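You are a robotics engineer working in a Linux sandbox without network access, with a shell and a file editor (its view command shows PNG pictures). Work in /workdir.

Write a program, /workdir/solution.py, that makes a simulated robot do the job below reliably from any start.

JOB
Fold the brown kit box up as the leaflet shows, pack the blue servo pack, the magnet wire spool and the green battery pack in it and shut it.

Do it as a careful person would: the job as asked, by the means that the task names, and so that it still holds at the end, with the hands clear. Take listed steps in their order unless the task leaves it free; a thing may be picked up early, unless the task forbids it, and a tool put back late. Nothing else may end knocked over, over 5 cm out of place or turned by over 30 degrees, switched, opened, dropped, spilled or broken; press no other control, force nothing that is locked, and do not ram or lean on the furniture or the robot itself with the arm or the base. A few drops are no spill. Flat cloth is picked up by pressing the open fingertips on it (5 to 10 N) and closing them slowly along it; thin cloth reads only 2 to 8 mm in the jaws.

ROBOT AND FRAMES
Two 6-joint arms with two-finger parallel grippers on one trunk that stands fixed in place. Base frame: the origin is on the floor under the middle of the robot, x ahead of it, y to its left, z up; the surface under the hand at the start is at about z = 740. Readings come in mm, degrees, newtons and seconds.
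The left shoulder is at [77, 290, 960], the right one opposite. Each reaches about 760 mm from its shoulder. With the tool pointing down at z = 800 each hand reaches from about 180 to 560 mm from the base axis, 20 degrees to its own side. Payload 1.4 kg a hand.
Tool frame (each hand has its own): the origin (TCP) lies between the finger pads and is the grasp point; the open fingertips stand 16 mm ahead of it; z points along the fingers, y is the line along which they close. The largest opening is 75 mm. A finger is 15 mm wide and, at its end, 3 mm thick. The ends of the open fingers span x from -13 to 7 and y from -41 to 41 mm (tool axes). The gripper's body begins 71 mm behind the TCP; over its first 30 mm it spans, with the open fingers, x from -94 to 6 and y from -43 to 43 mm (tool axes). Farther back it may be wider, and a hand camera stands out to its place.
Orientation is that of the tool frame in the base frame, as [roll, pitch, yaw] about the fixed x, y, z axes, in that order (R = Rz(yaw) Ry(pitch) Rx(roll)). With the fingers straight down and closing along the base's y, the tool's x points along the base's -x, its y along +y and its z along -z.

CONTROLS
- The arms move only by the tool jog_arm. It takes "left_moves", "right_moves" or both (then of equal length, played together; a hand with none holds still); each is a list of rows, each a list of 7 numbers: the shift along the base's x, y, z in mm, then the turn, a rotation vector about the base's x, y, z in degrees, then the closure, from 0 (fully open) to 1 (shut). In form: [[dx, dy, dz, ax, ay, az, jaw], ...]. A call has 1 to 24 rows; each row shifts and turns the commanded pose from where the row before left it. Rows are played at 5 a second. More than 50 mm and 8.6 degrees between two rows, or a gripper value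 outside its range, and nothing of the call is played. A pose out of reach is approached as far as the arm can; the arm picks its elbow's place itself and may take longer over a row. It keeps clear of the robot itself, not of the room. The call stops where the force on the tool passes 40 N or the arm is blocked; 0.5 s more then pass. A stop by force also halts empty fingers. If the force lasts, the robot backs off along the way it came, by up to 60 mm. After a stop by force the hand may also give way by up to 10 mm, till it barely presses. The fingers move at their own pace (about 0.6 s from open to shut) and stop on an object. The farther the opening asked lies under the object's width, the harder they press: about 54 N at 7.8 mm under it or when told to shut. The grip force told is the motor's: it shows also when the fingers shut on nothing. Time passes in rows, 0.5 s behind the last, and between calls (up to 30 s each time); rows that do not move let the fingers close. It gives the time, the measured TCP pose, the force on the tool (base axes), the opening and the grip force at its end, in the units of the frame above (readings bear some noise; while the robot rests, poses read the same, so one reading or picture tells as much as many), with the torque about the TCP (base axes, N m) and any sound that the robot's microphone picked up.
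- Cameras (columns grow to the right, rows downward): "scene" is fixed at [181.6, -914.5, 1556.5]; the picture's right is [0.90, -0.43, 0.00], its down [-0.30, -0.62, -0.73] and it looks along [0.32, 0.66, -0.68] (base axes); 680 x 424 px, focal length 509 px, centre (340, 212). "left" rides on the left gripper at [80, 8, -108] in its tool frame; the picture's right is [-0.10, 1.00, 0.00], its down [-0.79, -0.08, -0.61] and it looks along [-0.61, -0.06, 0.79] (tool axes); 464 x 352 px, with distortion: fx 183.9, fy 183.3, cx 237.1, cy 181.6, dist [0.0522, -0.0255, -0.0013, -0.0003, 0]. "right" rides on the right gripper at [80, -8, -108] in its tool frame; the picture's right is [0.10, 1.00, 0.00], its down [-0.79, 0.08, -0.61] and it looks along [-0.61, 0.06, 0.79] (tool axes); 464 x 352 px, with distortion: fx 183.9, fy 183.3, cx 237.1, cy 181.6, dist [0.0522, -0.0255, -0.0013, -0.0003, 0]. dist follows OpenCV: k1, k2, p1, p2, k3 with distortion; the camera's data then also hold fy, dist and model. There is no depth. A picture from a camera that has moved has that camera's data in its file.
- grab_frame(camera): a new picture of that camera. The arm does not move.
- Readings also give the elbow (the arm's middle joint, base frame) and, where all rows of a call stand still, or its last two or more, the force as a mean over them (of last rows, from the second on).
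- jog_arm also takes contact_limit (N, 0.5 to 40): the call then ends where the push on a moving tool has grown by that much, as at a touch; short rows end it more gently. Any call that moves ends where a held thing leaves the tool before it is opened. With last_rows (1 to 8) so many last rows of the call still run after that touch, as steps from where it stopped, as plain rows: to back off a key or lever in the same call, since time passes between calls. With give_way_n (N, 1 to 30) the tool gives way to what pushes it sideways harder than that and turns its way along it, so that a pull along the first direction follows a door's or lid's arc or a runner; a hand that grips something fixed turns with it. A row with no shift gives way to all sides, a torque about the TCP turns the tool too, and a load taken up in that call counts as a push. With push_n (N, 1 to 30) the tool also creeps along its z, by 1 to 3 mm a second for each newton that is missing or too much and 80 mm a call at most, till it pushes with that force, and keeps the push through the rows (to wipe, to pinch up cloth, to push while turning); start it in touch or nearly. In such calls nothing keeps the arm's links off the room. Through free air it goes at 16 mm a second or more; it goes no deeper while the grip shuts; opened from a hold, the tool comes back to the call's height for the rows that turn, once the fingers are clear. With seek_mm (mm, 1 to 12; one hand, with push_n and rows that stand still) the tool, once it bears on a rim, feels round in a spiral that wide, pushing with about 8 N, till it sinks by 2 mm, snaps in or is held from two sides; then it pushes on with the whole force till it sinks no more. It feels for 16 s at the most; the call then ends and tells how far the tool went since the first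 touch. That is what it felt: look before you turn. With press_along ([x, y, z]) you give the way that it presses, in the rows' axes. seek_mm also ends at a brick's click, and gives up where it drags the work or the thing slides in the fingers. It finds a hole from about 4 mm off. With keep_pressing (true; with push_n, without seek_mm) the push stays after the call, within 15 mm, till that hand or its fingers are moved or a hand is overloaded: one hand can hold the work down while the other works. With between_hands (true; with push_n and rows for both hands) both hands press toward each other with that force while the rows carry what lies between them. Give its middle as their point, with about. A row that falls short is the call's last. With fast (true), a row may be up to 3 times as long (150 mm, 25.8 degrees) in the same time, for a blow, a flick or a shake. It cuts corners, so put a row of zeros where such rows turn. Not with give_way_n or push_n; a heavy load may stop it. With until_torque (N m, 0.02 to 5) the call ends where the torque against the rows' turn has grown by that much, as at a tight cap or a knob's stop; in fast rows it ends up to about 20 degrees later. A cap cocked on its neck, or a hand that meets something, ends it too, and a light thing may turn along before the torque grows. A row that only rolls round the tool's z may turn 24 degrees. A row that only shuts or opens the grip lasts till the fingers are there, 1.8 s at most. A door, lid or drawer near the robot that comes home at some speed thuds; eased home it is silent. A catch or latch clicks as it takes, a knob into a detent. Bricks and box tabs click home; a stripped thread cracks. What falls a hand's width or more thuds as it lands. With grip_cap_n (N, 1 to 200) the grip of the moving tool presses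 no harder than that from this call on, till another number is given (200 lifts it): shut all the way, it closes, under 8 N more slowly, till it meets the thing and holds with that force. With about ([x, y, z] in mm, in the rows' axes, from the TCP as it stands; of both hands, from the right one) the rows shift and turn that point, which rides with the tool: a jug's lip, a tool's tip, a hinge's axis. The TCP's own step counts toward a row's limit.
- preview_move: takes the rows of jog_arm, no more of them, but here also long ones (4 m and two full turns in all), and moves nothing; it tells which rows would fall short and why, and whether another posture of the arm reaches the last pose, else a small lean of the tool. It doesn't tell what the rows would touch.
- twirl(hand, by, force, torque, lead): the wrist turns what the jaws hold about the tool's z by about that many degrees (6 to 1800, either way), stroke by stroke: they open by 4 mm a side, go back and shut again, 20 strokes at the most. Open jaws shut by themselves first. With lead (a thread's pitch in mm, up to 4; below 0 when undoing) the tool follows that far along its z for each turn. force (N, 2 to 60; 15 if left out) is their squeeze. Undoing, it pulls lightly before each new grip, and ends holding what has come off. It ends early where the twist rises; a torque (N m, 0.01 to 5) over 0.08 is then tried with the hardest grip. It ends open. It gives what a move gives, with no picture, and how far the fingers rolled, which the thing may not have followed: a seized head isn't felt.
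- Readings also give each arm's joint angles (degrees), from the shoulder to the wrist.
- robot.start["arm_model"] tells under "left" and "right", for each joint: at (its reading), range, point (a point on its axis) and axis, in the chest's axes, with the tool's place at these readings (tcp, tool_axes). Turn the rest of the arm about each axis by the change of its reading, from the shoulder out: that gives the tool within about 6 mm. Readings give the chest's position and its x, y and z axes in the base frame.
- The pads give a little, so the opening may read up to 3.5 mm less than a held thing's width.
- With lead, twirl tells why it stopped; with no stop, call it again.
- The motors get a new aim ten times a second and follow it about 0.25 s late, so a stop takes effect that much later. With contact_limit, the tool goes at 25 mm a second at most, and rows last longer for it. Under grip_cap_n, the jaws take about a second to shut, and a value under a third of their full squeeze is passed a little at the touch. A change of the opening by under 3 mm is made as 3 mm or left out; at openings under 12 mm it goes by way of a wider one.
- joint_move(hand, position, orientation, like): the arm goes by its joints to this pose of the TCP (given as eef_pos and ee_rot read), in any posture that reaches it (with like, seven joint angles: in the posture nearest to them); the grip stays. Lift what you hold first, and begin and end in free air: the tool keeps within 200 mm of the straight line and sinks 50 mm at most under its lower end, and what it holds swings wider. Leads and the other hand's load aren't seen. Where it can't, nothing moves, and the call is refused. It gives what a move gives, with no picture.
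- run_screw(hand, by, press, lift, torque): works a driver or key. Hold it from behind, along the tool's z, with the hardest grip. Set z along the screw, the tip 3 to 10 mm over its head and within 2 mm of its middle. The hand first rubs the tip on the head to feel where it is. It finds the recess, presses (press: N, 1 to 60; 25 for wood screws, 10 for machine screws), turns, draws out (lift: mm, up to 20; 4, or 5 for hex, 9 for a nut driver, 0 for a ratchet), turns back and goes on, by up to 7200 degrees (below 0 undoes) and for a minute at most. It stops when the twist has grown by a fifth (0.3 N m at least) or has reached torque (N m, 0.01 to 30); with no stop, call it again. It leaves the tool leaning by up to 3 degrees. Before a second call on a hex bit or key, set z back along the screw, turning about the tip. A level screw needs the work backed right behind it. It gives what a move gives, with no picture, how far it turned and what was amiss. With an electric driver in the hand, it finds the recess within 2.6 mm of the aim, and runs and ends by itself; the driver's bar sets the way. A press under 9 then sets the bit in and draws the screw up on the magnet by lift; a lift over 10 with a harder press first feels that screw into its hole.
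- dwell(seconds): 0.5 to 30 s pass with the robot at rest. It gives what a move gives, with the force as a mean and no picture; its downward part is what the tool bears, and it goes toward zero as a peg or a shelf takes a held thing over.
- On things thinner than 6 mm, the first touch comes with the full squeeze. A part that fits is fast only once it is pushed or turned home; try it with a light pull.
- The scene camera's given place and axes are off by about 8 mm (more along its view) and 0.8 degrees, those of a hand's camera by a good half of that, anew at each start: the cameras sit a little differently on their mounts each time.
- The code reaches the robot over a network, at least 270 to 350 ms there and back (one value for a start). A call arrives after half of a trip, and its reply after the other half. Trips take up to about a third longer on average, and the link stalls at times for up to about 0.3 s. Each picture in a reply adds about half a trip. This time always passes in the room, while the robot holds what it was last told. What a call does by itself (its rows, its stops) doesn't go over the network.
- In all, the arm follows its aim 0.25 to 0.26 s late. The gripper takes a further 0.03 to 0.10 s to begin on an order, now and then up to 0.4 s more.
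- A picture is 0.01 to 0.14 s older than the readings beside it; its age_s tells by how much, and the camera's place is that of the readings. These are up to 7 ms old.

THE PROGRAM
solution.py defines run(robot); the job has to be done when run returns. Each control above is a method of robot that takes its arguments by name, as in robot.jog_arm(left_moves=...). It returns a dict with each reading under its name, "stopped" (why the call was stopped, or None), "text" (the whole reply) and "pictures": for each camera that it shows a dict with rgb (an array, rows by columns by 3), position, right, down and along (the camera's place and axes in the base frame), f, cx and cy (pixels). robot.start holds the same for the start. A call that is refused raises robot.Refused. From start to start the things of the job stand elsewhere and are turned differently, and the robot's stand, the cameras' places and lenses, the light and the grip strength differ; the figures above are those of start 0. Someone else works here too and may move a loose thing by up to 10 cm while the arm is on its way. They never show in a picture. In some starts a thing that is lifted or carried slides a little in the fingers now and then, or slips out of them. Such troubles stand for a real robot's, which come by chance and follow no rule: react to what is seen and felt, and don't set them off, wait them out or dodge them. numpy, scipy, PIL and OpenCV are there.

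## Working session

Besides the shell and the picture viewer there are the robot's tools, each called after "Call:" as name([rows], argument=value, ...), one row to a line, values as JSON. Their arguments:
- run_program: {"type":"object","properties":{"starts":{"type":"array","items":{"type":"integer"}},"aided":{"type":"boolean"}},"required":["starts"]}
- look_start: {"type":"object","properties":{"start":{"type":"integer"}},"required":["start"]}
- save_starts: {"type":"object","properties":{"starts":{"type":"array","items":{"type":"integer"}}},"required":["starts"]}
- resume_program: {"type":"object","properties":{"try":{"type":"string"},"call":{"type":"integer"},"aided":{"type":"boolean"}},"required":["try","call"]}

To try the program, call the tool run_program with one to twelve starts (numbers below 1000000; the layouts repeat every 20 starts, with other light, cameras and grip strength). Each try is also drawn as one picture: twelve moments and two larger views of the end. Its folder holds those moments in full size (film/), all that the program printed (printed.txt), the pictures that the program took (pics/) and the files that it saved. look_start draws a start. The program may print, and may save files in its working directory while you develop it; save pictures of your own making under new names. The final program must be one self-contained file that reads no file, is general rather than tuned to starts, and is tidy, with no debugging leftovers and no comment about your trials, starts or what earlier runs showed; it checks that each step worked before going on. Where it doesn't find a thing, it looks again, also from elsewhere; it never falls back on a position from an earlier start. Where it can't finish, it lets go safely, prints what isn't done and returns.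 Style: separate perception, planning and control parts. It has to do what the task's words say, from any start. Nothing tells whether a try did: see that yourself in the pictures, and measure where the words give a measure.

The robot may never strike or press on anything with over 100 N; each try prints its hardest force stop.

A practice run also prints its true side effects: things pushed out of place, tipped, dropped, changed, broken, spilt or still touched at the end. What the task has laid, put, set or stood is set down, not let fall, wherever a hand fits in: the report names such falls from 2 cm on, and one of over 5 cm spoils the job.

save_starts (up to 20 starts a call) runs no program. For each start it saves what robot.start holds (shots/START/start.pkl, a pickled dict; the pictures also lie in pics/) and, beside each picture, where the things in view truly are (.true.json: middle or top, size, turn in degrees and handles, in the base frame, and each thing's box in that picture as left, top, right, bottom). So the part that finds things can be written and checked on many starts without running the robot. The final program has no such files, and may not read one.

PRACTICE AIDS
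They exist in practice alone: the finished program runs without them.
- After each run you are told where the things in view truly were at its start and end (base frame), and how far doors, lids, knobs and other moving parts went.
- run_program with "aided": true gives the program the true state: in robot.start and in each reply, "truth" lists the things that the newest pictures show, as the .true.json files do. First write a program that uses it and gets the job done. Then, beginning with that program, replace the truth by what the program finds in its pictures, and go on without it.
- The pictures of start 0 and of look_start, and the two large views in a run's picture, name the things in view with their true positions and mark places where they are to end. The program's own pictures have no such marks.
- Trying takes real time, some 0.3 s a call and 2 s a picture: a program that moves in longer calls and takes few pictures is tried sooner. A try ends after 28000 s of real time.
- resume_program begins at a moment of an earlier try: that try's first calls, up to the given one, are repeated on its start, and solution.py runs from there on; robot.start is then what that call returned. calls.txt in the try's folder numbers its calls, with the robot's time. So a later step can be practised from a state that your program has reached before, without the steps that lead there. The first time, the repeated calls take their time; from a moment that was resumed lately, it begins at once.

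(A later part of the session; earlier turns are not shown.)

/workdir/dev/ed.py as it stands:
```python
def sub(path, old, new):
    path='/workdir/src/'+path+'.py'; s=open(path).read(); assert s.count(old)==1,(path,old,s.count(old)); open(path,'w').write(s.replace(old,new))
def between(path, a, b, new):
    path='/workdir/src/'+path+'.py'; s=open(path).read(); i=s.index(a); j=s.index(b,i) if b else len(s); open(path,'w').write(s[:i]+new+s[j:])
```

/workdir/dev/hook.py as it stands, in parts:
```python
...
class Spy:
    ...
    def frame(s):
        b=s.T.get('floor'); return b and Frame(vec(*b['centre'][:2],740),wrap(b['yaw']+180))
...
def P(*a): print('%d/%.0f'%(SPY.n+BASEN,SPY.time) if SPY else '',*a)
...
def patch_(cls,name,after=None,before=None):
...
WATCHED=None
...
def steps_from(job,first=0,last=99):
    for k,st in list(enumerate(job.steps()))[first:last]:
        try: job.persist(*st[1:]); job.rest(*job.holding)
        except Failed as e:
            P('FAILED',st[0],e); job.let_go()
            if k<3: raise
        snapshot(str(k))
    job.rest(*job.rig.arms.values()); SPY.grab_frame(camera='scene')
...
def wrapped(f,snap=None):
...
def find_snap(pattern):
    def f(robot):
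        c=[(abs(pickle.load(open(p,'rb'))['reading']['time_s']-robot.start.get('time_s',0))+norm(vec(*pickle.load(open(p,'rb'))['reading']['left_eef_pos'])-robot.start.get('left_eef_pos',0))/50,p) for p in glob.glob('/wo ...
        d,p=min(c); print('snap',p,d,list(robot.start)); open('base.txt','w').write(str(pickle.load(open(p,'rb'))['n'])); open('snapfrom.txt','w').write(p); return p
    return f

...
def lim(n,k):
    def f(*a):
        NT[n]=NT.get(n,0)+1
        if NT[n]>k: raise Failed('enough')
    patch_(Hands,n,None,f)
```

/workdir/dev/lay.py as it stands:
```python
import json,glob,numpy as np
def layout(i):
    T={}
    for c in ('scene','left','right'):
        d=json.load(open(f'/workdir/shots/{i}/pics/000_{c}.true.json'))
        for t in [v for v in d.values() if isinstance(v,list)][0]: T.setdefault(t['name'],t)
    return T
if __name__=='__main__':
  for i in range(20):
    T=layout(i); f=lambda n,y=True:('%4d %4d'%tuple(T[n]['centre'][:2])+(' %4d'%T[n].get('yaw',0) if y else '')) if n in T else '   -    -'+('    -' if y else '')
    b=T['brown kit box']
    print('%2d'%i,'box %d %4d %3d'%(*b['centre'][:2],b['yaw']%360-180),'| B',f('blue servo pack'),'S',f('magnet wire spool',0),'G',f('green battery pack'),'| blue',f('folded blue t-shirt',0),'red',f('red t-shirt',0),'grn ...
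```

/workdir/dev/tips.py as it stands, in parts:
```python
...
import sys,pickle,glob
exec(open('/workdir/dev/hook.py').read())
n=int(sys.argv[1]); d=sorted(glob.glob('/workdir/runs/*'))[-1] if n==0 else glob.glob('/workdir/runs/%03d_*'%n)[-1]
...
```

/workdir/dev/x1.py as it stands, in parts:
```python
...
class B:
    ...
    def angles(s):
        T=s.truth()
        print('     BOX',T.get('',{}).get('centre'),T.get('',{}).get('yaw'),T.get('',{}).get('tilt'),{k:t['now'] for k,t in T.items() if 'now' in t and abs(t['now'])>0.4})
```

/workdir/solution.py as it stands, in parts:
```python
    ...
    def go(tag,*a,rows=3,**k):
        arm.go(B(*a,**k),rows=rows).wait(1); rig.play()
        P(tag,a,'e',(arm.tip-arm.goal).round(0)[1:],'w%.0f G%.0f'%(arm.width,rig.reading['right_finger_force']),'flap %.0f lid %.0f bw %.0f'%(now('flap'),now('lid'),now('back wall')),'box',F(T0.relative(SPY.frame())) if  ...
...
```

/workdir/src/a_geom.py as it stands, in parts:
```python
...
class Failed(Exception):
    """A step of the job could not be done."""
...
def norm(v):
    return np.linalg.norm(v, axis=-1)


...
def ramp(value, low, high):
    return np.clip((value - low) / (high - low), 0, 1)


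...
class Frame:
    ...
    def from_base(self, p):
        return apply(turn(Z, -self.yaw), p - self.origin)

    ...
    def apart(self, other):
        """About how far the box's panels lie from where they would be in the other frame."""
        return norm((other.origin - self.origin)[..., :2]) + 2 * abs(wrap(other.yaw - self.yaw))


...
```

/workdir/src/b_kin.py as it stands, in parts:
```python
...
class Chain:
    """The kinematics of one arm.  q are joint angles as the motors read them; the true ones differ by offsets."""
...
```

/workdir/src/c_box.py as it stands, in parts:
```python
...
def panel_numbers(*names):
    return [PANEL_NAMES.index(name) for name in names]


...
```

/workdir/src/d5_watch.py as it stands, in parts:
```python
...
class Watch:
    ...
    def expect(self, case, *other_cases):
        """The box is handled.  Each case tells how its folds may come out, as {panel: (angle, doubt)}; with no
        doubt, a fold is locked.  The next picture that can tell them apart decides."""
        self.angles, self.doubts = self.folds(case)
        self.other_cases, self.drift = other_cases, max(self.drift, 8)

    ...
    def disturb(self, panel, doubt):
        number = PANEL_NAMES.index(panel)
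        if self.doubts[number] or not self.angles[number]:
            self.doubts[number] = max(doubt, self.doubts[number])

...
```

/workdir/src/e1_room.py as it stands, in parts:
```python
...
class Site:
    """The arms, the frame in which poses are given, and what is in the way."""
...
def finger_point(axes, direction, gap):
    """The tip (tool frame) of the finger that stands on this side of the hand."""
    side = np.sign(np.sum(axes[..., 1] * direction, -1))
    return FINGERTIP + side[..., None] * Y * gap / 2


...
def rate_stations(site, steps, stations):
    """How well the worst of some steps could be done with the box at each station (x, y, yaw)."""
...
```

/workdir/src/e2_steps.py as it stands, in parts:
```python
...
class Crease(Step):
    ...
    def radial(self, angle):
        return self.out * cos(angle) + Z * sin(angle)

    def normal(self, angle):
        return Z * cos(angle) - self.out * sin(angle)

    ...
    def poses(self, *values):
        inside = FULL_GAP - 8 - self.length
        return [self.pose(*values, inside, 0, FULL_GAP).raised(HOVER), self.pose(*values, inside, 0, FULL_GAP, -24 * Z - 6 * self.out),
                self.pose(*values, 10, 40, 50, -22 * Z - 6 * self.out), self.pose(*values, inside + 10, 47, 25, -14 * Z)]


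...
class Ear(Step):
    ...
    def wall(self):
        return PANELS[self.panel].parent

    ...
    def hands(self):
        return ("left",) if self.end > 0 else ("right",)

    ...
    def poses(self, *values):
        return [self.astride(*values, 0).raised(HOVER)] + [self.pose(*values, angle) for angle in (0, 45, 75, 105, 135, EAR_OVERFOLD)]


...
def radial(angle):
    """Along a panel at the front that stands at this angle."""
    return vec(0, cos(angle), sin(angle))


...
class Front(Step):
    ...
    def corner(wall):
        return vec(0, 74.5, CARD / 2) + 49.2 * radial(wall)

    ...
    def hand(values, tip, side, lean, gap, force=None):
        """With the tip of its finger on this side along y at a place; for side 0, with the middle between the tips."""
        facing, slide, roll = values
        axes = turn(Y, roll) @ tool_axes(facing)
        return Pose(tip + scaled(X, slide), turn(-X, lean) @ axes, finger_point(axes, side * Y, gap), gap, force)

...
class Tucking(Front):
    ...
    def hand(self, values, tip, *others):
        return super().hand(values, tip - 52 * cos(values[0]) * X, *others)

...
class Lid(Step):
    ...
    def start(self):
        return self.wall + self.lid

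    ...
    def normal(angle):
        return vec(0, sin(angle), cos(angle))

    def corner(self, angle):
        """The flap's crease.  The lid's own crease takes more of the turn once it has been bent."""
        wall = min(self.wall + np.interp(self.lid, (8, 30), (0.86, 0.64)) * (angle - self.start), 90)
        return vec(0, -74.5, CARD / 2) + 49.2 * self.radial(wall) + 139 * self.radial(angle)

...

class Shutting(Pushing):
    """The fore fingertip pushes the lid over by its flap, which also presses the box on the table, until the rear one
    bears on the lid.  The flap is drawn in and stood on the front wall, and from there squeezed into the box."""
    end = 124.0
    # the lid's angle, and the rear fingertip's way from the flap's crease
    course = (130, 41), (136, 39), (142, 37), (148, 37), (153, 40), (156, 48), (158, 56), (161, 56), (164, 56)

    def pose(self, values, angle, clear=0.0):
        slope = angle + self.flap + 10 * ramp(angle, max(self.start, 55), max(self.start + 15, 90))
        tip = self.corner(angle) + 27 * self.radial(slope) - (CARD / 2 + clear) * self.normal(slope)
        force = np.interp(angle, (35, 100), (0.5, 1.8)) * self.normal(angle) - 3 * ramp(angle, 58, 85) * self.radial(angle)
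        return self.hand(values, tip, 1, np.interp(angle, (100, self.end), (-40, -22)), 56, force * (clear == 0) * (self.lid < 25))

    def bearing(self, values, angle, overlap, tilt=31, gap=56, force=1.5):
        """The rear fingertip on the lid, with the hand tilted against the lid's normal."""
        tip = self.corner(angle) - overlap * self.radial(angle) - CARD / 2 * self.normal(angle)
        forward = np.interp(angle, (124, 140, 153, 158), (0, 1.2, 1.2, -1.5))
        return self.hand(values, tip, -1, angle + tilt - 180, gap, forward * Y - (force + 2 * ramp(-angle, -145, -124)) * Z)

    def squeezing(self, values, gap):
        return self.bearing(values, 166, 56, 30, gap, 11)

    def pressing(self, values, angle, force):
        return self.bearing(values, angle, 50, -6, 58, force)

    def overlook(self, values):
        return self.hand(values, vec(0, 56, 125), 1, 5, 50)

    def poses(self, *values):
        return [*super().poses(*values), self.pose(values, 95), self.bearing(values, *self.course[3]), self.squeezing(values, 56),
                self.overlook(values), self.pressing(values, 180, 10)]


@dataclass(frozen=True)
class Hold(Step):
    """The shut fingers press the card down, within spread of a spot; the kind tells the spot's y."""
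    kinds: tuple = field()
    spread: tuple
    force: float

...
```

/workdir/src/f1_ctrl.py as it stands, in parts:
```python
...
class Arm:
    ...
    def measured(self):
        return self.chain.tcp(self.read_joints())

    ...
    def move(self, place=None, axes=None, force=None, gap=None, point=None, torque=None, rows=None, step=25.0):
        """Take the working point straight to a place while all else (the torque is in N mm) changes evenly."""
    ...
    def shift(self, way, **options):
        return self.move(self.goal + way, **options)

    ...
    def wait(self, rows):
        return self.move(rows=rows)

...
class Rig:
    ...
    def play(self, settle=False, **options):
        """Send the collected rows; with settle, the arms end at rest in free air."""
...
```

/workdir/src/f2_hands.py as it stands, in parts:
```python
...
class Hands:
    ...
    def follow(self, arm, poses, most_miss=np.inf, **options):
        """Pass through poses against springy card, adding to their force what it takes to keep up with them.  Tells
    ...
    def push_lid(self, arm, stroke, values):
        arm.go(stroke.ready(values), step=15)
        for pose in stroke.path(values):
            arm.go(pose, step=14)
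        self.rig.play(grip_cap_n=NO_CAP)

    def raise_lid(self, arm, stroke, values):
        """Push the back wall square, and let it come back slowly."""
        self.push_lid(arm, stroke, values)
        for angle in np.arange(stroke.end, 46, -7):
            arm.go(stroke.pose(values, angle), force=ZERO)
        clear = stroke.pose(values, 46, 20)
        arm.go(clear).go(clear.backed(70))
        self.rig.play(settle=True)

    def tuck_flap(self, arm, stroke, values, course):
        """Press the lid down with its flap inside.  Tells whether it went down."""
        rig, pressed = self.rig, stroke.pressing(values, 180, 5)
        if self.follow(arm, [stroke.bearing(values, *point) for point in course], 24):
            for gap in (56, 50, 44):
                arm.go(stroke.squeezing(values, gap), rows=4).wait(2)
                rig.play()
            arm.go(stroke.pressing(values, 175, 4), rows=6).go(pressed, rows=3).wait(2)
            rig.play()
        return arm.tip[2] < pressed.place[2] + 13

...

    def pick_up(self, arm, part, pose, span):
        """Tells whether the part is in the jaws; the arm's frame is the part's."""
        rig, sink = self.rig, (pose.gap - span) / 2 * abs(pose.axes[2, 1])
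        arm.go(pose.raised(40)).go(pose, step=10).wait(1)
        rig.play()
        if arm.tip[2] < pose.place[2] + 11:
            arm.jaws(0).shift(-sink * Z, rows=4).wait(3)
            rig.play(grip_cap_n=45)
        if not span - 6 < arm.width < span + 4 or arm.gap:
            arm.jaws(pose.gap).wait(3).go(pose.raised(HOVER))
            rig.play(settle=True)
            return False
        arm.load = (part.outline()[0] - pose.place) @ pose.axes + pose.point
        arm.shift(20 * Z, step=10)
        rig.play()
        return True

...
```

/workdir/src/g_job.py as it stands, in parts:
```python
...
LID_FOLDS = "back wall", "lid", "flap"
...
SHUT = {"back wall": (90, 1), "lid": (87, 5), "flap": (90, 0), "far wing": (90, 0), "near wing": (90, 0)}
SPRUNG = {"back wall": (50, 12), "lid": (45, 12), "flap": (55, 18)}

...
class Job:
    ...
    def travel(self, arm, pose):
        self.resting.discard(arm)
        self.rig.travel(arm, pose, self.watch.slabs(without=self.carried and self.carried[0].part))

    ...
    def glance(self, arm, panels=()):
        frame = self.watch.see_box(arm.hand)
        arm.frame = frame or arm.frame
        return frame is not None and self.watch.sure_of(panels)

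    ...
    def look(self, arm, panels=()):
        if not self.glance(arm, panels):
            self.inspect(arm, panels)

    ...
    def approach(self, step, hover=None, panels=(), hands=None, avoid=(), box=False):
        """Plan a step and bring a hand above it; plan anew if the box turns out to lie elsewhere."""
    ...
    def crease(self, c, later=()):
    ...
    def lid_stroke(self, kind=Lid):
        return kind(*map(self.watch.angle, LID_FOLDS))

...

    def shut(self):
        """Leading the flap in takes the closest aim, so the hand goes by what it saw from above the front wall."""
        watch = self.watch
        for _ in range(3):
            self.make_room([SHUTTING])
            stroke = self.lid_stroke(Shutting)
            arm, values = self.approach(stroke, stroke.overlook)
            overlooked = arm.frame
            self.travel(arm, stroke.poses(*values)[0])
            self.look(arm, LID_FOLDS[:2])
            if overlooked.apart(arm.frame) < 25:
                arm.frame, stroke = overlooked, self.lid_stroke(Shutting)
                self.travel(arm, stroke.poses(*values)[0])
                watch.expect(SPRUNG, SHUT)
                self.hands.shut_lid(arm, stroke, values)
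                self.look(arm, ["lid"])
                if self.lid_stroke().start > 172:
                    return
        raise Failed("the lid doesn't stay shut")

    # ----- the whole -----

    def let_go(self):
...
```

```bash
cd /workdir; sed -n '/SHUT_LID/,$p' runs/080_start12/out.txt | head -40; python dev/rp.py 80 12 480 500 bw,lid,flap 2>&1 | head -40
```

```text
479/1117 SHUT_LID  r 0 -0 -1 room 24
481/1125 TUCK_FLAP  r 0 -0 -1 room 24
482/1126     r g[ -0. -13. 126.] e[-0.  4. -1.] F[-3. -2.  1.] w56/56 flap=71 lid=42 fwg=98 nwg=97 bw=90
484/1128     r g[ -0.  -4. 121.] e[-1.  5. -2.] F[-4. -3.  1.] w56/56 flap=66 lid=49 fwg=98 nwg=97 bw=90
485/1130     r g[ -0.   5. 114.] e[-0.  4. -1.] F[-5. -4. -0.] w56/56 flap=63 lid=54 fwg=98 nwg=97 bw=90
486/1131     r g[ -0.  11. 106.] e[-0.  5. -1.] F[-5. -4. -1.] w56/56 flap=62 lid=60 fwg=98 nwg=97 bw=90
488/1132     r g[-0. 13. 97.] e[-1.  6.  0.] F[-6. -3.  0.] w56/56 flap=61 lid=65 fwg=98 nwg=97 bw=90
489/1134     r g[-0.  8. 89.] e[-1. -3.  1.] F[-4. -3.  2.] w56/56 flap=65 lid=74 fwg=97 nwg=97 bw=85
490/1135     r g[-0.  2. 83.] e[-2. -6.  2.] F[0. 2. 2.] w56/56 flap=69 lid=77 fwg=97 nwg=97 bw=86
492/1137     r g[-0.  4. 79.] e[-2. -6.  0.] F[-4. -4. -0.] w56/56 flap=69 lid=80 fwg=97 nwg=97 bw=86
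493/1138     r g[-0.  5. 75.] e[-2. -4.  1.] F[-5. -5.  1.] w56/56 flap=67 lid=82 fwg=97 nwg=97 bw=86
494/1140     r g[-0.  6. 72.] e[-1.  4. -8.] F[-4. -5.  6.] w56/56 flap=54 lid=83 fwg=97 nwg=97 bw=90
496/1142     r g[-0.  6. 72.] e[ 1.  5. -7.] F[4. 6. 8.] w51/50 flap=53 lid=84 fwg=97 nwg=97 bw=90
497/1144     r g[-0.  6. 72.] e[ 1.  9. -7.] F[4. 7. 8.] w44/44 flap=52 lid=84 fwg=97 nwg=97 bw=90
498/1148     r g[-0. 14. 52.] e[-3. -8.  5.] F[-3. -3.  8.] w58/58 flap=16 lid=90 fwg=97 nwg=96 bw=87
502/1153  see r m0.89/146 (288,5,18) z+2 T(299,6,20) bw 55/57(2) lid 58/57(2) flap 25/26(6)
504/1159  see r m0.70/99 (289,4,19) z+2 T(299,6,20) flap 28/26(2)
506/1164  see r m0.97/136 (290,3,18) z+1 T(299,6,20) 
507/1166 FAILED shutting the lid enough
507/1166 LETGO
508/1169 == snapshot 9
510/1172 end nwg=96 lid=55 flap=26 nbe=86 wt=84 bw=52 cpu 19
480 r n24 [-15 -104 167][-14 -62 203] z[2 40] w56/56 G1 F[6 -1 1] (293,29,20) flap=66 lid=8 bw=81  
481 r n9 [-13 -20 141][-11 32 161] z[1 21] w56/56 G1 F[-4 -2 -0] (293,29,20) flap=71 lid=34 bw=90  
482 r n2 [-11 -6 128][-10 46 146] z[1 20] w56/56 G0 F[-3 -2 1] (293,29,20) flap=71 lid=42 bw=90  
484 r n2 [-12 3 121][-10 57 135] z[1 14] w56/56 G1 F[-4 -2 1] (293,29,20) flap=66 lid=49 bw=90  
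485 r n2 [-11 12 115][-9 66 123] z[2 8] w56/56 G0 F[-5 -4 -0] (293,29,20) flap=63 lid=54 bw=90  
486 r n2 [-10 18 107][-9 73 109] z[2 2] w56/56 G0 F[-5 -4 -1] (293,29,20) flap=62 lid=60 bw=90  
488 r n2 [-11 21 99][-9 77 96] z[1 -3] w56/56 G0 F[-6 -3 0] (293,29,20) flap=61 lid=65 bw=90  
489 r n2 [-11 18 91][-10 73 84] z[1 -7] w56/56 G0 F[-4 -3 2] (296,19,20) flap=65 lid=74 bw=85  
490 r n2 [-12 17 86][-10 72 76] z[0 -10] w56/56 G0 F[0 2 2] (299,11,20) flap=69 lid=77 bw=86  
492 r n2 [-12 20 81][-10 74 69] z[-0 -13] w56/56 G0 F[-5 -4 -0] (299,10,20) flap=69 lid=80 bw=86  
493 r n2 [-12 23 78][-10 76 63] z[0 -15] w56/56 G0 F[-5 -5 1] (299,10,20) flap=67 lid=82 bw=86  
494 r n6 [-10 31 66][-9 85 51] z[0 -16] w56/56 G1 F[-4 -5 6] (299,10,20) flap=54 lid=83 bw=90  
496 r n6 [-8 32 67][-7 82 53] z[1 -15] w51/50 G4 F[4 6 7] (299,10,20) flap=53 lid=84 bw=90  
497 r n6 [-9 36 67][-7 79 56] z[2 -14] w44/44 G4 F[4 7 8] (299,10,20) flap=52 lid=84 bw=90  
498 r n11 [-12 32 59][-10 90 64] z[1 5] w58/58 G0 F[-3 -3 8] (299,6,20) flap=16 lid=90 bw=87  
500 r n4 [-12 34 57][-10 92 61] z[0 4] w58/58 G0 F[-4 -4 13] (299,6,20) flap=6 lid=91 bw=87  
```

```bash
cd /workdir; cp -r src old/src_c20a; cat > /tmp/e.py <<'E'
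exec(open('/workdir/dev/ed.py').read())
between('e2_steps','class Shutting(Pushing):','    def overlook(self, values):','''class Shutting(Pushing):
    """The fore fingertip pushes the lid over by its flap, which also presses the box on the table, until the rear one
    bears on the lid.  The flap is drawn in and stood on the front wall, and from there squeezed into the box.  The
    overlap is the rear fingertip's way from the flap's crease."""
    end, overlap, inside, outside = 124.0, 51.0, 64.0, 74.5

    @property
    def landing(self):
        """Where along y the flap's edge would come down."""
        return -74.5 - 49.2 * cos(self.wall) + norm(139 * self.radial(0) + 40 * self.radial(self.flap))

    def pose(self, values, angle, clear=0.0):
        slope = angle + self.flap + 10 * ramp(angle, max(self.start, 55), max(self.start + 15, 90))
        tip = self.corner(angle) + 27 * self.radial(slope) - (CARD / 2 + clear) * self.normal(slope)
        force = np.interp(angle, (35, 100), (0.5, 1.8)) * self.normal(angle) - 3 * ramp(angle, 58, 85) * self.radial(angle)
        return self.hand(values, tip, 1, np.interp(angle, (100, self.end), (-40, -22)), 56, force * (clear == 0) * (self.lid < 25))

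    def bearing(self, values, angle, overlap, tilt, gap, forward, down):
        """The rear fingertip on the lid, with the hand tilted against the lid's normal."""
        tip = self.corner(angle) - overlap * self.radial(angle) - CARD * self.normal(angle)
        return self.hand(values, tip, -1, angle + tilt - 180, gap, forward * Y - down * Z)

    def lowering(self, values):
        return [self.bearing(values, angle, overlap, 31, 56, forward, down) for angle, overlap, forward, down in
                ((130, 41, 0.5, 3), (136, 39, 0.9, 2.4), (142, 37, 1.2, 1.8), (148, 37, 1.2, 1.5), (153, 40, 1.2, 1.5))]

    def drawing(self, values, overlap):
        """The jaws open to get at the flap near its edge, where it takes the least force."""
        return [self.bearing(values, angle, overlap - less, tilt, gap, forward, 1.2) for angle, less, tilt, gap, forward in
                ((155, 10, 26, 75, 0.5), (156, 0, 29, 75, -0.3), (157, 0, 34, 68, -0.9), (158, 0, 39, 61, -1.4),
                 (161, 0, 38, 60, -1.5), (164, 0, 36, 59, -1.5))]

    def squeezing(self, values, overlap, way):
        return self.bearing(values, 166, overlap, 33, 59 - way, -1.2, 9)

    def pressing(self, values, angle, force):
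        return self.bearing(values, angle, 48, -6, 58, 0, force)

''')
sub('e2_steps','''self.pose(values, 95), self.bearing(values, *self.course[3]), self.squeezing(values, 56),
                self.overlook(values), self.pressing(values, 180, 10)]''','''self.pose(values, 95), self.drawing(values, self.overlap)[-1],
                self.squeezing(values, self.overlap, 0), self.overlook(values), self.pressing(values, 180, 10)]''')
between('f2_hands','    def tuck_flap(self','    def pick_up(self','''    def lower_lid(self, arm, stroke, values):
        self.push_lid(arm, stroke, values)
        self.follow(arm, stroke.lowering(values), 24)

    def draw_flap(self, arm, stroke, values, overlap):
        """Tells whether the lid came down as far as it should."""
        return self.follow(arm, stroke.drawing(values, overlap), 24, grip_cap_n=12)

    def tuck_flap(self, arm, stroke, values, overlap, way):
        """Stand the flap on the front wall, and squeeze it so far inward."""
        arm.go(stroke.squeezing(values, overlap, 0), rows=5).wait(2)
        self.rig.play(grip_cap_n=18)
        arm.go(stroke.squeezing(values, overlap, way), rows=2).wait(5)
        self.rig.play()

    def press_lid(self, arm, stroke, values):
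        arm.go(stroke.pressing(values, 175, 4), rows=6).go(stroke.pressing(values, 180, 5), rows=3).move(force=Y - 10 * Z).wait(3)
        self.rig.play()

    def leave_lid(self, arm, stroke, values):
        arm.move(force=ZERO).shift(12 * Z).shift(50 * Z).go(stroke.pose(values, 100, 10))
        self.rig.play(settle=True, grip_cap_n=NO_CAP)

''')
sub('g_job','''SPRUNG = {''','''LOWERED = {"back wall": (89, 2), "lid": (63, 8), "flap": (63, 8), "far wing": (90, 2), "near wing": (90, 2)}
DRAWN = {"back wall": (87, 3), "lid": (77, 6), "flap": (82, 10)}
TUCKED, STANDING = {"back wall": (87, 2), "lid": (86, 4), "flap": (93, 4)}, {"back wall": (88, 2), "lid": (78, 4), "flap": (76, 12)}
SPRUNG = {''')
sub('g_job','''    def shut(self):
        """Leading the flap in takes the closest aim, so the hand goes by what it saw from above the front wall."""
''','''    def lid_seen(self, arm, *cases):
        self.watch.expect(*cases)
        self.glance(arm)
        return self.lid_stroke(Shutting)

    def lead_flap(self, arm, stroke, values):
        """Draw the flap in until its edge is seen over the front wall, and squeeze it until it is seen inside."""
        self.lid_seen(arm, LOWERED)
        overlap = stroke.overlap
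        for _ in range(5):
            if not self.hands.draw_flap(arm, stroke, values, overlap):
                continue
            seen, way = self.lid_seen(arm, DRAWN), 0
            while seen.landing < seen.outside and way < 20:
                way += np.clip(seen.landing - seen.inside, 4, 11)
                self.hands.tuck_flap(arm, stroke, values, overlap, way)
                seen = self.lid_seen(arm, TUCKED, STANDING)
                if seen.start > 168 and seen.flap > 82:
                    return self.hands.press_lid(arm, stroke, values)
            overlap = min(overlap + 4, stroke.overlap + 10)

    def shut(self):
''')
between('g_job','''            arm, values = self.approach(stroke, stroke.overlook)''','''        raise Failed("the lid doesn't stay shut")''','''            arm, values = self.approach(stroke, stroke.overlook)
            overlooked = arm.frame
            self.travel(arm, stroke.poses(*values)[0])
            self.look(arm, LID_FOLDS[:2])
            if overlooked.apart(arm.frame) < 25:
                arm.frame, stroke = overlooked, self.lid_stroke(Shutting)
                self.travel(arm, stroke.poses(*values)[0])
                watch.expect(SPRUNG)
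                self.hands.lower_lid(arm, stroke, values)
                self.lead_flap(arm, stroke, values)
                watch.expect(SPRUNG, SHUT)
                self.hands.leave_lid(arm, stroke, values)
                self.look(arm, ["lid"])
                if self.lid_stroke().start > 172:
                    return
''')
E
python /tmp/e.py; cat dev/ed.py; cat dev/dry.py; cat src/*.py > /tmp/all.py; python -m pyflakes /tmp/all.py 2>&1 | head; sed -n '/def lid_seen/,/the whole/p' src/g_job.py
```

```text
def sub(path, old, new):
    path='/workdir/src/'+path+'.py'; s=open(path).read(); assert s.count(old)==1,(path,old,s.count(old)); open(path,'w').write(s.replace(old,new))
def between(path, a, b, new):
    path='/workdir/src/'+path+'.py'; s=open(path).read(); i=s.index(a); j=s.index(b,i) if b else len(s); open(path,'w').write(s[:i]+new+s[j:])
"""dry run of solution.py on an ideal fake robot with a crude renderer: catches exceptions, and shows the plans"""
import sys,pickle,os,numpy as np
sys.path.insert(0,'/workdir/dev')
from lay import layout
G={}; exec(open('/workdir/solution.py').read(),G); globals().update({k:v for k,v in G.items() if k[0]!='_'})
class Fake:
    class Refused(Exception): pass
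    def __init__(s,i):
        s.start=pickle.load(open(f'/workdir/shots/{i}/start.pkl','rb')); s.r={k:v for k,v in s.start.items() if k not in('arm_model','pictures')}; s.r['stopped']=None; s.r['time_s']=0
    def jog_arm(s,left_moves=None,right_moves=None,**kw):
        for h,m in (('left',left_moves),('right',right_moves)):
            for row in m or []:
                assert np.isfinite(row).all() and norm(row[:3])<=50 and norm(row[3:6])<=8.6 and 0<=row[6]<=1
                p,a=read_pose(s.r,h); s.r[h+'_eef_pos']=list(p+row[:3]); s.r[h+'_ee_rot']=list(Rotation.from_matrix(turn(row[3:6])@a).as_euler('xyz',degrees=True)); s.r[h+'_gripper_width']=max(75*(1-row[6]),WIDTH[0])
        s.r['time_s']+=.2*len(left_moves or right_moves)+.9
        return dict(s.r)
    def joint_move(s,hand,position,orientation): s.r[hand+'_eef_pos']=position; s.r[hand+'_ee_rot']=orientation; return dict(s.r)
    def grab_frame(s,camera): s.r['time_s']+=.6; return dict(pictures={camera:s.start['pictures'][camera]})
    def dwell(s,seconds): return dict(s.r)
WIDTH=[2]
def fake_survey(w,scene,pictures):
    T=layout(I); b=T['brown kit box']; w.frame=Frame(vec(*b['centre'][:2],740),wrap(b['yaw']+180))
    w.places={p:Frame(vec(*T[p.name]['centre'][:2],740),T[p.name].get('yaw',0)) for p in PARTS}
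    rx,ry=RED[I]; x,y=CELLS[...,0],CELLS[...,1]
    w.clutter=[Slab((x<rx-155)|(np.hypot(x-rx,y-ry)<100)|(np.hypot(x-rx-258,y-ry-13)<105)|((y<ry-657)&(x>rx-62)),CLUTTER_HEIGHT)]
    for h in HANDS: w.latest[h]=pictures[h][0].tint(Palette.learn(pictures[h]))
    return True
def fake_see(w,hand):
    if w.other_cases: w.angles,w.doubts=max(map(w.folds,({},*w.other_cases)),key=lambda c:c[0].sum()); w.other_cases=[]
    for k in np.flatnonzero(w.doubts>KNOWN): w.angles[k]+=FIX.get(PANEL_NAMES[k],0)*(w.angles[k]>20)
    w.doubts=np.minimum(w.doubts,2); w.drift=2; return w.frame
FIX={'far side':3,'near side':3,'far wing':3,'near wing':3,**{e.panel:1 for e in EARS}}
RED={0:(295,352),1:(295,301),2:(345,402),3:(295,352),4:(295,301),5:(345,352),6:(345,301),7:(295,301),8:(295,402),9:(395,401),10:(395,302),11:(345,402),12:(295,402),13:(395,402),14:(295,452),15:(345,352),16:(345,452),17:(345,402),18:(295,251),19:(345,452)}
Watch.survey=fake_survey; Watch.see_box=fake_see; Watch.see_parts=lambda w,h,ps:{p:w.place_of(p) for p in ps}
_pu=Hands.pick_up
def pu(h,arm,part,pose,span):
    WIDTH[0]=span; r=_pu(h,arm,part,pose,span); WIDTH[0]=2; return r
Hands.pick_up=pu
_tf=Hands.tuck_front
def tf(*a):
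    WIDTH[0]=8; r=_tf(*a); WIDTH[0]=2; return r
Hands.tuck_front=tf
os.makedirs('/tmp/dry',exist_ok=True); so=sys.stdout
for I in eval(sys.argv[1]) if sys.argv[1:] else [15]:
    G['NT'].clear(); os.makedirs('/tmp/dry/%d'%I,exist_ok=True); os.chdir('/tmp/dry/%d'%I); G['run'](Fake(I)); sys.stdout=so
    L=open('out.txt').read().splitlines(); print(I,' | '.join(re.sub(r'station \S+ -> | \d+s$','',l.split(' ',1)[1]) for l in L if any(k in l for k in('station','ABORT','STOP','FAILED','end ',)) or (' room ' in l and float(l.split(' room ')[1].split()[0])<8))+'  t='+L[-1].split()[0])
    if any('CRASH' in l for l in L): print('\n'.join(L[-7:])); break
python3.13: No module named pyflakes
    def lid_seen(self, arm, *cases):
        self.watch.expect(*cases)
        self.glance(arm)
        return self.lid_stroke(Shutting)

    def lead_flap(self, arm, stroke, values):
        """Draw the flap in until its edge is seen over the front wall, and squeeze it until it is seen inside."""
        self.lid_seen(arm, LOWERED)
        overlap = stroke.overlap
        for _ in range(5):
            if not self.hands.draw_flap(arm, stroke, values, overlap):
                continue
            seen, way = self.lid_seen(arm, DRAWN), 0
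            while seen.landing < seen.outside and way < 20:
                way += np.clip(seen.landing - seen.inside, 4, 11)
                self.hands.tuck_flap(arm, stroke, values, overlap, way)
                seen = self.lid_seen(arm, TUCKED, STANDING)
                if seen.start > 168 and seen.flap > 82:
                    return self.hands.press_lid(arm, stroke, values)
            overlap = min(overlap + 4, stroke.overlap + 10)

    def shut(self):
        watch = self.watch
        for _ in range(3):
            self.make_room([SHUTTING])
            stroke = self.lid_stroke(Shutting)
            arm, values = self.approach(stroke, stroke.overlook)
            overlooked = arm.frame
            self.travel(arm, stroke.poses(*values)[0])
            self.look(arm, LID_FOLDS[:2])
            if overlooked.apart(arm.frame) < 25:
                arm.frame, stroke = overlooked, self.lid_stroke(Shutting)
                self.travel(arm, stroke.poses(*values)[0])
                watch.expect(SPRUNG)
                self.hands.lower_lid(arm, stroke, values)
                self.lead_flap(arm, stroke, values)
                watch.expect(SPRUNG, SHUT)
                self.hands.leave_lid(arm, stroke, values)
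                self.look(arm, ["lid"])
                if self.lid_stroke().start > 172:
                    return
        raise Failed("the lid doesn't stay shut")

    # ----- the whole -----
```

```bash
cd /workdir; cat > /tmp/e.py <<'E'
exec(open('/workdir/dev/ed.py').read())
sub('g_job','''                watch.expect(SPRUNG)
                self.hands.lower_lid(arm, stroke, values)
                self.lead_flap(arm, stroke, values)
                watch.expect(SPRUNG, SHUT)
''','''                try:
                    self.hands.lower_lid(arm, stroke, values)
                    self.lead_flap(arm, stroke, values)
                finally:
                    watch.expect(SPRUNG, SHUT)
''')
E
python /tmp/e.py
cat > solution.py <<'E'
exec(open('/workdir/dev/hook.py').read())
lim('lower_lid',1); lim('raise_lid',2); lim('pick_up',8)
VERBOSE|={'draw_flap','tuck_flap','press_lid'}; WATCHED=['lid','flap','back wall']
patch_(Job,'lid_seen',lambda r,c,t,j,arm,*a:P('  landing %.0f'%r.landing,'tips',*[(lambda p:vec(p@r.radial(r.start),p@r.normal(r.start)).round(0))(arm.frame.from_base(arm.measured()[0]+arm.measured()[1]@finger_point(arm.attitude,s*Y,arm.width))-r.corner(r.start)) for s in(-1,1)]))
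def resumed(job):
    a=job.rig['right']; a.lag_up,a.lag_down,a.unsure=JOINT_FRICTION.copy(),-JOINT_FRICTION,True
    job.watch.angles[panel_numbers('near wing','far wing')]=97; job.watch.disturb('flap',6)
    steps_from(job,5)
def run(robot):
    (wrapped(resumed,find_snap('071_start*/snap_4.pkl')) if robot.start.get('time_s',0)>5 else wrapped(steps_from))(robot)
E
cat > /tmp/st.py <<'E'
import glob
exec(''.join(open(f).read() for f in sorted(glob.glob('/workdir/src/*.py'))))
np.set_printoptions(precision=0,suppress=True,linewidth=220)
site=Site({h:Chain(h) for h in HANDS},BASE,[])
ys=np.arange(-100,101,20)
print('     ',ys)
for yaw in (-20,0,20,35):
    for x in (280,320,360,400):
        print(yaw,x,rate_stations(site,[SHUTTING],vec(*[(x,y,yaw) for y in ys])))
E
python /tmp/st.py & python dev/dry.py "[12]"; wait; tail -25 /tmp/dry/12/out.txt
```

```text
      [-100  -80  -60  -40  -20    0   20   40   60   80  100]
-20 280 [ 20.  20.  17.  10.   6.   3.  -8. -22. -31. -37. -48.]
-20 320 [ 24.  22.  19.  15.   8.  -4. -23. -25. -38. -42. -60.]
-20 360 [ 22.  20.  16.   9.  -4. -31. -34. -35. -37. -55. -73.]
-20 400 [ 19.  16.   7. -10. -28. -38. -53. -41. -53. -70. -88.]
0 280 [ 22.  23.  24.  24.  22.  18.   7.   1. -17. -29. -40.]
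0 320 [ 22.  22.  24.  22.  20.  19.   8.   0. -24. -36. -53.]
0 360 [ 22.  22.  22.  20.  20.  16.  -1. -19. -35. -52. -69.]
0 400 [ 20.  22.  20.  20.  16.  -7. -21. -37. -54. -70. -87.]
20 280 [  4.   9.  14.  14.  19.  19.  19.  17.   8.   1. -18.]
20 320 [  6.   7.  10.  16.  16.  16.  22.  14.  12.  -6. -19.]
20 360 [ -3.   5.  14.  16.  16.  18.  20.  16.   5. -15. -33.]
20 400 [-25. -11.  -1.   9.  16.  16.  16.   5. -15. -32. -49.]
35 280 [-22. -14.  -7.  -4.  -5.  -2.   3.   8.   6.   4.   2.]
35 320 [-57. -42. -29. -20. -11.  -4.   2.   0.  -2.  -3.   1.]
35 360 [-55. -52. -49. -46. -42. -39. -35. -31. -27. -14. -12.]
35 400 [-87. -81. -75. -70. -65. -61. -57. -54. -52. -50. -49.]
12 (368,70,-2) 9>17 | (348,58,-16) -14>14 | (378,93,-7) -12>23 | (301,119,26) -42>19 | (295,-38,5) -19>24 | PICK_UP green battery pack r [0, 0] 1 3 0 1 -1 -2 room 6 32 | SET_DOWN  r [0, 0] 1 3 0 1 -1 -2 room 6 | end  cpu 46  t=314/861
277/774 PICK_UP magnet wire spool l [0, 0] 26 0 68 1 -0 -5 room 24 48
281/783 SET_DOWN  l [0, 0] 26 0 68 1 -0 -5 room 24
283/789 == snapshot 7
286/801 PICK_UP green battery pack r [0, 0] 1 3 0 1 -1 -2 room 6 32
290/812 SET_DOWN  r [0, 0] 1 3 0 1 -1 -2 room 6
292/818 == snapshot 8
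295/825 LOWER_LID  r 0 1 -2 room 24
302/839   landing 86 tips [-38.   1.] [ 9. 31.]
302/839 DRAW_FLAP  r 0 1 -2 room 24 51
303/840     r g[ 1. 13. 94.] e[-1.  4. -2.] F[-1. -0.  0.] w75/75 
304/841     r g[ 1.  5. 89.] e[-2. -3. -2.] F[-1. -0.  0.] w75/75 
305/843     r g[ 1.  5. 87.] e[-2. -5. -1.] F[-1. -0.  0.] w68/68 
306/844     r g[ 1.  6. 86.] e[-1. -5. -1.] F[-1. -0.  0.] w61/61 
307/845     r g[ 1.  8. 82.] e[-1. -3. -1.] F[-1. -0.  0.] w60/60 
308/846     r g[ 1.  9. 77.] e[-1. -2. -1.] F[-1. -0.  0.] w59/59 
308/846   landing 73 tips [-50.  -2.] [-3. 34.]
308/846 TUCK_FLAP  r 0 1 -2 room 24 51 9
309/849     r g[ 1. 10. 74.] e[  1.   1. -23.] F[-1. -0.  0.] w59/59 
310/851     r g[ 1. 10. 74.] e[  1.   0. -23.] F[-1. -0.  0.] w50/50 
310/851   landing 66 tips [-52.  10.] [-7. 32.]
310/851 PRESS_LID  r 0 1 -2 room 24
311/855     r g[ 1. 16. 53.] e[ -6.  -4. -20.] F[-1. -0.  0.] w58/58 
311/855 LEAVE_LID  r 0 1 -2 room 24
312/858 == snapshot 9
314/861 end  cpu 46
```

Call:
resume_program(try="071_start12", call=404, aided=true)

```text
start 12: the program ran to its end; ended at 1137 s after 92 calls; force stops 0; side effects: none; picture: runs/082_start12/film.png
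truly, at the start (base frame, mm): brown kit box middle [298.0, 78.0, 741.0], turned -145.0 degrees; blue servo pack middle [551.0, 172.0, 752.0], turned 88.0 degrees; brown kit box inside top [299.0, 77.0, 743.0], turned -145.0 degrees; magnet wire spool middle [535.0, 24.0, 751.0], turned -67.0 degrees; green battery pack middle [553.0, -116.0, 751.0], turned 123.0 degrees; brown kit box right back ear middle [266.0, -65.0, 741.0], turned to 0.0 degrees (shut 90.0, open 0.0); brown kit box right lid wing middle [330.0, -139.0, 741.0], turned to 0.0 degrees (shut 90.0, open 0.0); brown kit box right side middle [209.0, 16.0, 741.0], turned to -0.0 degrees (shut 90.0, open 0.0); brown kit box back wall middle [355.0, -3.0, 741.0], turned to -0.0 degrees (shut 90.0, open 0.0); brown kit box lid middle [409.0, -80.0, 741.0], turned to 0.0 degrees (shut 90.0, open 0.0); brown kit box front wall middle [241.0, 160.0, 741.0], turned to -0.0 degrees (shut 90.0, open 0.0); brown kit box wall top middle [225.0, 183.0, 741.0], turned to -0.0 degrees (shut 90.0, open 0.0); brown kit box left front ear middle [329.0, 223.0, 741.0], turned to -0.0 degrees (shut 90.0, open 0.0); brown kit box inner wall middle [209.0, 205.0, 741.0], turned to 0.0 degrees (shut 90.0, open 0.0); brown kit box left side middle [387.0, 140.0, 741.0], turned to -0.0 degrees (shut 90.0, open 0.0); brown kit box right front ear middle [151.0, 99.0, 741.0], turned to -0.0 degrees (shut 90.0, open 0.0)
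truly, at the end (base frame, mm): brown kit box middle [327.0, 46.0, 741.0], turned -157.0 degrees; blue servo pack middle [311.0, 9.0, 755.0], turned 20.0 degrees; brown kit box inside top [328.0, 44.0, 743.0], turned -157.0 degrees; magnet wire spool middle [359.0, 53.0, 754.0], turned 33.0 degrees; folded blue t-shirt middle [346.0, -350.0, 771.0], turned -89.0 degrees; red t-shirt middle [295.0, 402.0, 775.0], its own corners (two of the hem, then the upper outer ends) [[249.0, 396.0, 743.0], [290.0, 389.0, 741.0], [341.0, 333.0, 741.0], [275.0, 504.0, 741.0]], the middle of its top edge [348.0, 416.0, 747.0], 20% lying open; folded blue t-shirt middle [349.0, -346.0, 750.0], turned -91.0 degrees; brown kit box wall top middle [300.0, 112.0, 791.0], turned to 85.7 degrees (shut 90.0, open 0.0); brown kit box front wall middle [299.0, 115.0, 766.0], turned to 89.4 degrees (shut 90.0, open 0.0); brown kit box inner wall middle [301.0, 108.0, 767.0], turned to 93.5 degrees (shut 90.0, open 0.0); blue tray middle [279.0, -570.0, 757.0], turned -90.0 degrees; green t-shirt middle [553.0, 415.0, 775.0], its own corners (two of the hem, then the upper outer ends) [[598.0, 420.0, 743.0], [557.0, 427.0, 741.0], [507.0, 487.0, 741.0], [573.0, 313.0, 741.0]], the middle of its top edge [499.0, 401.0, 747.0], 20% lying open; brown kit box left side middle [405.0, 78.0, 766.0], turned to 89.7 degrees (shut 90.0, open 0.0); brown kit box left lid wing middle [401.0, 71.0, 769.0], turned to 96.6 degrees (shut 90.0, open 0.0); brown kit box right back ear middle [303.0, -42.0, 766.0], turned to 89.6 degrees (shut 90.0, open 0.0); brown kit box lid middle [330.0, 39.0, 787.0], turned to 95.1 degrees (shut 90.0, open 0.0)
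truly, parts that move: brown kit box right back ear turns from 90 (shut) to 0 (open) degrees: 0 at the start, 0 to 90 on the way, 89.6 at the end; brown kit box right lid wing turns from 90 (shut) to 0 (open) degrees: 0 at the start, 0 to 97.2 on the way, 96.3 at the end; brown kit box right side turns from 90 (shut) to 0 (open) degrees: -0 at the start, -0 to 89.7 on the way, 89.7 at the end; brown kit box back wall turns from 90 (shut) to 0 (open) degrees: -0 at the start, -0 to 90.5 on the way, 87.7 at the end; brown kit box lid turns from 90 (shut) to 0 (open) degrees: 0 at the start, -0.1 to 95.1 on the way, 95.1 at the end; brown kit box front wall turns from 90 (shut) to 0 (open) degrees: -0 at the start, -0 to 90.5 on the way, 89.4 at the end; brown kit box wall top turns from 90 (shut) to 0 (open) degrees: -0 at the start, -0 to 86.7 on the way, 85.7 at the end; brown kit box left front ear turns from 90 (shut) to 0 (open) degrees: -0 at the start, -0 to -0 on the way, -0 at the end
```

```bash
cd /workdir; cat runs/082_start12/out.txt | cut -c1-170
```

```text
snap /workdir/runs/071_start12/snap_4.pkl 0.4161245154965741 ['stopped', 'text', 'time_s', 'left_eef_pos', 'left_ee_rot', 'left_contact_force', 'left_ft_torque', 'left_gr
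404/926 station (317,229,11) -> (318,47,21) -43>16 2s
406/932  see l m0.97/81 (316,229,11) z-0 T(323,232,12) flap 40(6)
406/932 TOW  l ['far side', (90.0), 180] -0 0 room 24
410/946  see l m0.98/115 (317,47,21) z+3 T(326,51,22) flap 40(6)
412/952  see l m0.96/92 (318,47,21) z+1 T(326,51,22) flap 38(5)
412/952 PRESS_DOWN  l 20 10 -16 16 4 15 room 8
416/958  see r m1.00/102 (314,45,21) z+1 T(326,51,22) flap 31/31(3)
416/958 LIFT_LID  r 0 -3 -6 room 24
422/976  see r m0.99/111 (318,46,21) z+1 T(327,51,22) bw 16/17(2) flap 57/60(2)
424/980  see r m0.98/94 (315,44,21) z+1 T(327,51,22) 
424/980 RAISE_LID  r 0 6 -8 room 24
428/992  see r m1.00/104 (316,43,21) z+1 T(327,51,22) bw 33/36(2)
430/998 == snapshot 5
433/1006  parts l magn - T(606,-34,-57) blue (543,165,-92) T(551,172,88) gree - T(555,-120,129)
433/1006 PICK_UP blue servo pack l [180, 0] 1 -1 1 0 1 -2 room 16 44
438/1016  see l m0.98/156 (318,47,21) z+2 T(327,51,22) 
438/1016 SET_DOWN  l [180, 0] 1 -1 1 0 1 -2 room 16
441/1023  parts l blue (-31,-29,-182)in T(-29,-27,-3)
441/1023 == snapshot 6
443/1027  parts l gree (549,-129,-53) T(555,-120,129) magn (601,-43,61) T(606,-34,-57)
445/1032  parts l gree (550,-141,-52) T(555,-120,129) magn (606,-51,67) T(606,-34,-57)
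445/1032 PICK_UP magnet wire spool l [0, 0] 49 1 -119 -0 1 11 room 23 48
450/1043  see l m0.78/76 (321,49,21) z+1 T(327,50,22) 
450/1043 SET_DOWN  l [0, 0] 49 1 -119 -0 1 11 room 23
453/1050  parts l magn (41,-1,11)in T(33,-6,11)
453/1050 == snapshot 7
456/1059  parts r gree (548,-133,-53) T(555,-120,129)
456/1059 PICK_UP green battery pack r [0, 0] 7 -3 -3 2 -1 -0 room 10 32
462/1073  see r m0.97/124 (318,49,21) z+2 T(327,50,22) 
462/1073 SET_DOWN  r [0, 0] 7 -3 -3 2 -1 -0 room 10
465/1079  parts r gree (-30,25,-0)in T(-36,24,-181)
465/1079 == snapshot 8
467/1082  see r m0.98/105 (318,51,21) z+2 T(327,50,22) 
469/1086  see r m0.96/111 (314,46,21) z+1 T(327,50,22) 
470/1088 LOWER_LID  r 0 -9 -11 room 21
478/1102  see r m0.98/118 (317,52,21) z+1 T(328,50,22) lid 66/64(2) flap 60/62(2) fwg 90/98(2)
478/1102   landing 87 tips [-33.  -4.] [17. 23.]
478/1102 DRAW_FLAP  r 0 -9 -11 room 21 51
479/1104     r g[-9. 13. 94.] e[ 0. -1.  3.] F[5. 2. 2.] w75/75 flap=60 lid=65 bw=90
480/1105     r g[-9.  5. 89.] e[-1.  2. -1.] F[-4. -3.  1.] w75/75 flap=61 lid=69 bw=90
481/1106     r g[-9.  5. 87.] e[-2. -0. -3.] F[-5. -3. -0.] w69/68 flap=74 lid=73 bw=89
482/1108     r g[-9.  6. 86.] e[-0.  1. -2.] F[-5. -4.  0.] w62/61 flap=81 lid=77 bw=86
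483/1109     r g[-9.  8. 82.] e[0. 0. 2.] F[-4. -4.  1.] w60/60 flap=82 lid=78 bw=86
484/1110     r g[-9.  9. 77.] e[0. 0. 6.] F[-6. -5.  3.] w60/59 flap=82 lid=78 bw=86
485/1110  see r m0.93/103 (319,46,21) z+1 T(328,49,22) lid 77/78(2) flap 80/82(3) fwg 90/97(2)
485/1110   landing 73 tips [-41.  -4.] [ 7. 32.]
485/1110 TUCK_FLAP  r 0 -9 -11 room 21 51 9
486/1113     r g[-9. 10. 74.] e[3. 5. 7.] F[ 4.  6. 12.] w60/59 flap=82 lid=78 bw=86
487/1116     r g[-9. 10. 74.] e[3. 9. 8.] F[ 2.  5. 11.] w52/50 flap=91 lid=72 bw=90
488/1116  see r m0.96/94 (319,49,20) z+0 T(328,49,22) fwg 90/97(2)
488/1116   landing 68 tips [-41.  -4.] [ 1. 26.]
488/1116 TUCK_FLAP  r 0 -9 -11 room 21 51 13
489/1119     r g[-9. 10. 74.] e[1. 3. 7.] F[-4. -5. 10.] w60/59 flap=83 lid=77 bw=86
490/1122     r g[-9. 10. 74.] e[ 1.  6. -5.] F[3. 4. 8.] w46/46 flap=92 lid=86 bw=87
491/1122  see r m0.92/105 (321,44,21) z+1 T(328,47,22) flap 100/92(2) fwg 90/97(2)
491/1122   landing 62 tips [-41.  -4.] [ 1. 16.]
491/1122 PRESS_LID  r 0 -9 -11 room 21
492/1126     r g[-9. 17. 53.] e[-6. -7. -4.] F[-4. -4. 10.] w58/58 lid=95 flap=85 bw=88
492/1126 LEAVE_LID  r 0 -9 -11 room 21
494/1130  see r m1.00/144 (318,43,22) z+2 T(327,46,23) bw 89/88(2) lid 86/95(2) flap 90/85(0)
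494/1130 == snapshot 9
496/1136 end wt=86 fw=89 iw=94 fs=90 fwg=97 nbe=90 lid=95 cpu 20
```

```bash
cd /workdir; grep -n "ffe" runs/071_start12/out.txt | head -5; cat > /tmp/e.py <<'E'
exec(open('/workdir/dev/ed.py').read())
between('f2_hands','    def tuck_flap(self','    def press_lid(self','''    def tuck_flap(self, arm, stroke, values, overlap, way):
        """Stand the flap on the front wall, and squeeze it so far inward."""
        arm.go(stroke.squeezing(values, overlap, way), gap=arm.gap, rows=5).wait(1)
        arm.go(stroke.squeezing(values, overlap, way), rows=2).wait(5)
        self.rig.play(grip_cap_n=18)

''')
sub('e2_steps','124.0, 51.0, 64.0, 74.5','124.0, 52.0, 61.0, 74.5')
sub('g_job','''way < 20:
                way += np.clip(seen.landing - seen.inside, 4, 11)''','''way < 20:
                way += np.clip(seen.landing - seen.inside, 5, 13)''')
sub('g_job','''"far wing": (90, 2), "near wing": (90, 2)}
DRAWN''','''"far wing": (93, 2), "near wing": (93, 2)}
DRAWN''')
E
python /tmp/e.py
cat > solution.py <<'E'
exec(open('/workdir/dev/hook.py').read())
TIME_UP=1380; lim('lower_lid',2)
VERBOSE|={'tuck_flap','press_lid'}; WATCHED=['lid','flap','back wall']
patch_(Job,'lid_seen',lambda r,c,t,j,arm,*a:P('  landing %.0f'%r.landing,'tips',*[(lambda p:vec(p@r.radial(r.start),p@r.normal(r.start)).round(0))(arm.frame.from_base(arm.measured()[0]+arm.measured()[1]@finger_point(arm.attitude,s*Y,arm.width))-r.corner(r.start)) for s in(-1,1)]))
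def run(robot):
    wrapped(steps_from)(robot)
E
(python dev/dry.py "[15,10]" > /tmp/d1.txt &  python dev/dry.py "[9,13]" > /tmp/d2.txt; wait); cat /tmp/d1.txt /tmp/d2.txt
```

```text
10:233/545  see l m0.98/105 NONE T(353,55,-17) fw 45/89(18) wt 35/87(16) iw 60/92(16) ffe 88(8) nfe 88/90(8)
11:235/549  see l m0.97/77 NONE T(353,55,-17) fw 45/89(18) wt 35/87(16) iw 60/92(16) ffe 88/90(8) nfe 88(8)
12:237/553  see l m0.98/71 NONE T(353,55,-17) fw 45/89(18) wt 35/87(16) iw 60/92(16) ffe 88/90(8) nfe 88/90(8)
13:239/558  see l m0.97/70 (345,53,-18) z-0 T(353,55,-17) fw 90/89(0) wt 86/87(0) iw 93/92(0) ffe 90/90(0) nfe 90/90(0)
15 (383,12,-18) -60>20 | (421,52,-19) -4>23 | (301,68,14) -14>20 | (340,-88,-6) -3>24 | end  cpu 44  t=320/876
10 (421,-43,-9) -22>16 | (424,-50,-16) 3>16 | (360,-38,2) 9>13 | (406,-50,-7) -37>-12 | TUCK_FRONT  l 0 0 -1 room -8 | PRESS_HOME  l 0 0 -1 room -8 | (444,37,-13) -1>18 | (339,37,9) -2>20 | PICK_UP blue servo pack l [0, 0] 18 -1 0 -1 2 -5 room 7 44 | SET_DOWN  l [0, 0] 18 -1 0 -1 2 -5 room 7 | end  cpu 118  t=341/944
9 (409,105,25) -37>17 | (355,56,4) -86>24 | (436,45,-13) -37>8 | (383,111,18) -84>16 | (341,-72,-1) -55>24 | PICK_UP green battery pack r [0, 0] 13 -1 1 -1 1 -1 room 7 32 | SET_DOWN  r [0, 0] 13 -1 1 -1 1 -1 room 7 | end  cpu 70  t=338/939
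13 (412,82,27) 5>23 | (362,62,4) -79>14 | (424,54,-16) -37>3 | (400,88,-3) -12>23 | (450,118,-11) 7>16 | (383,111,18) -38>16 | (341,-72,-1) -55>24 | PICK_UP green battery pack r [180, 0] 16 1 0 -0 1 0 room 7 32 | SET_DOWN  r [180, 0] 16 1 0 -0 1 0 room 7 | end  cpu 150  t=349/977
```

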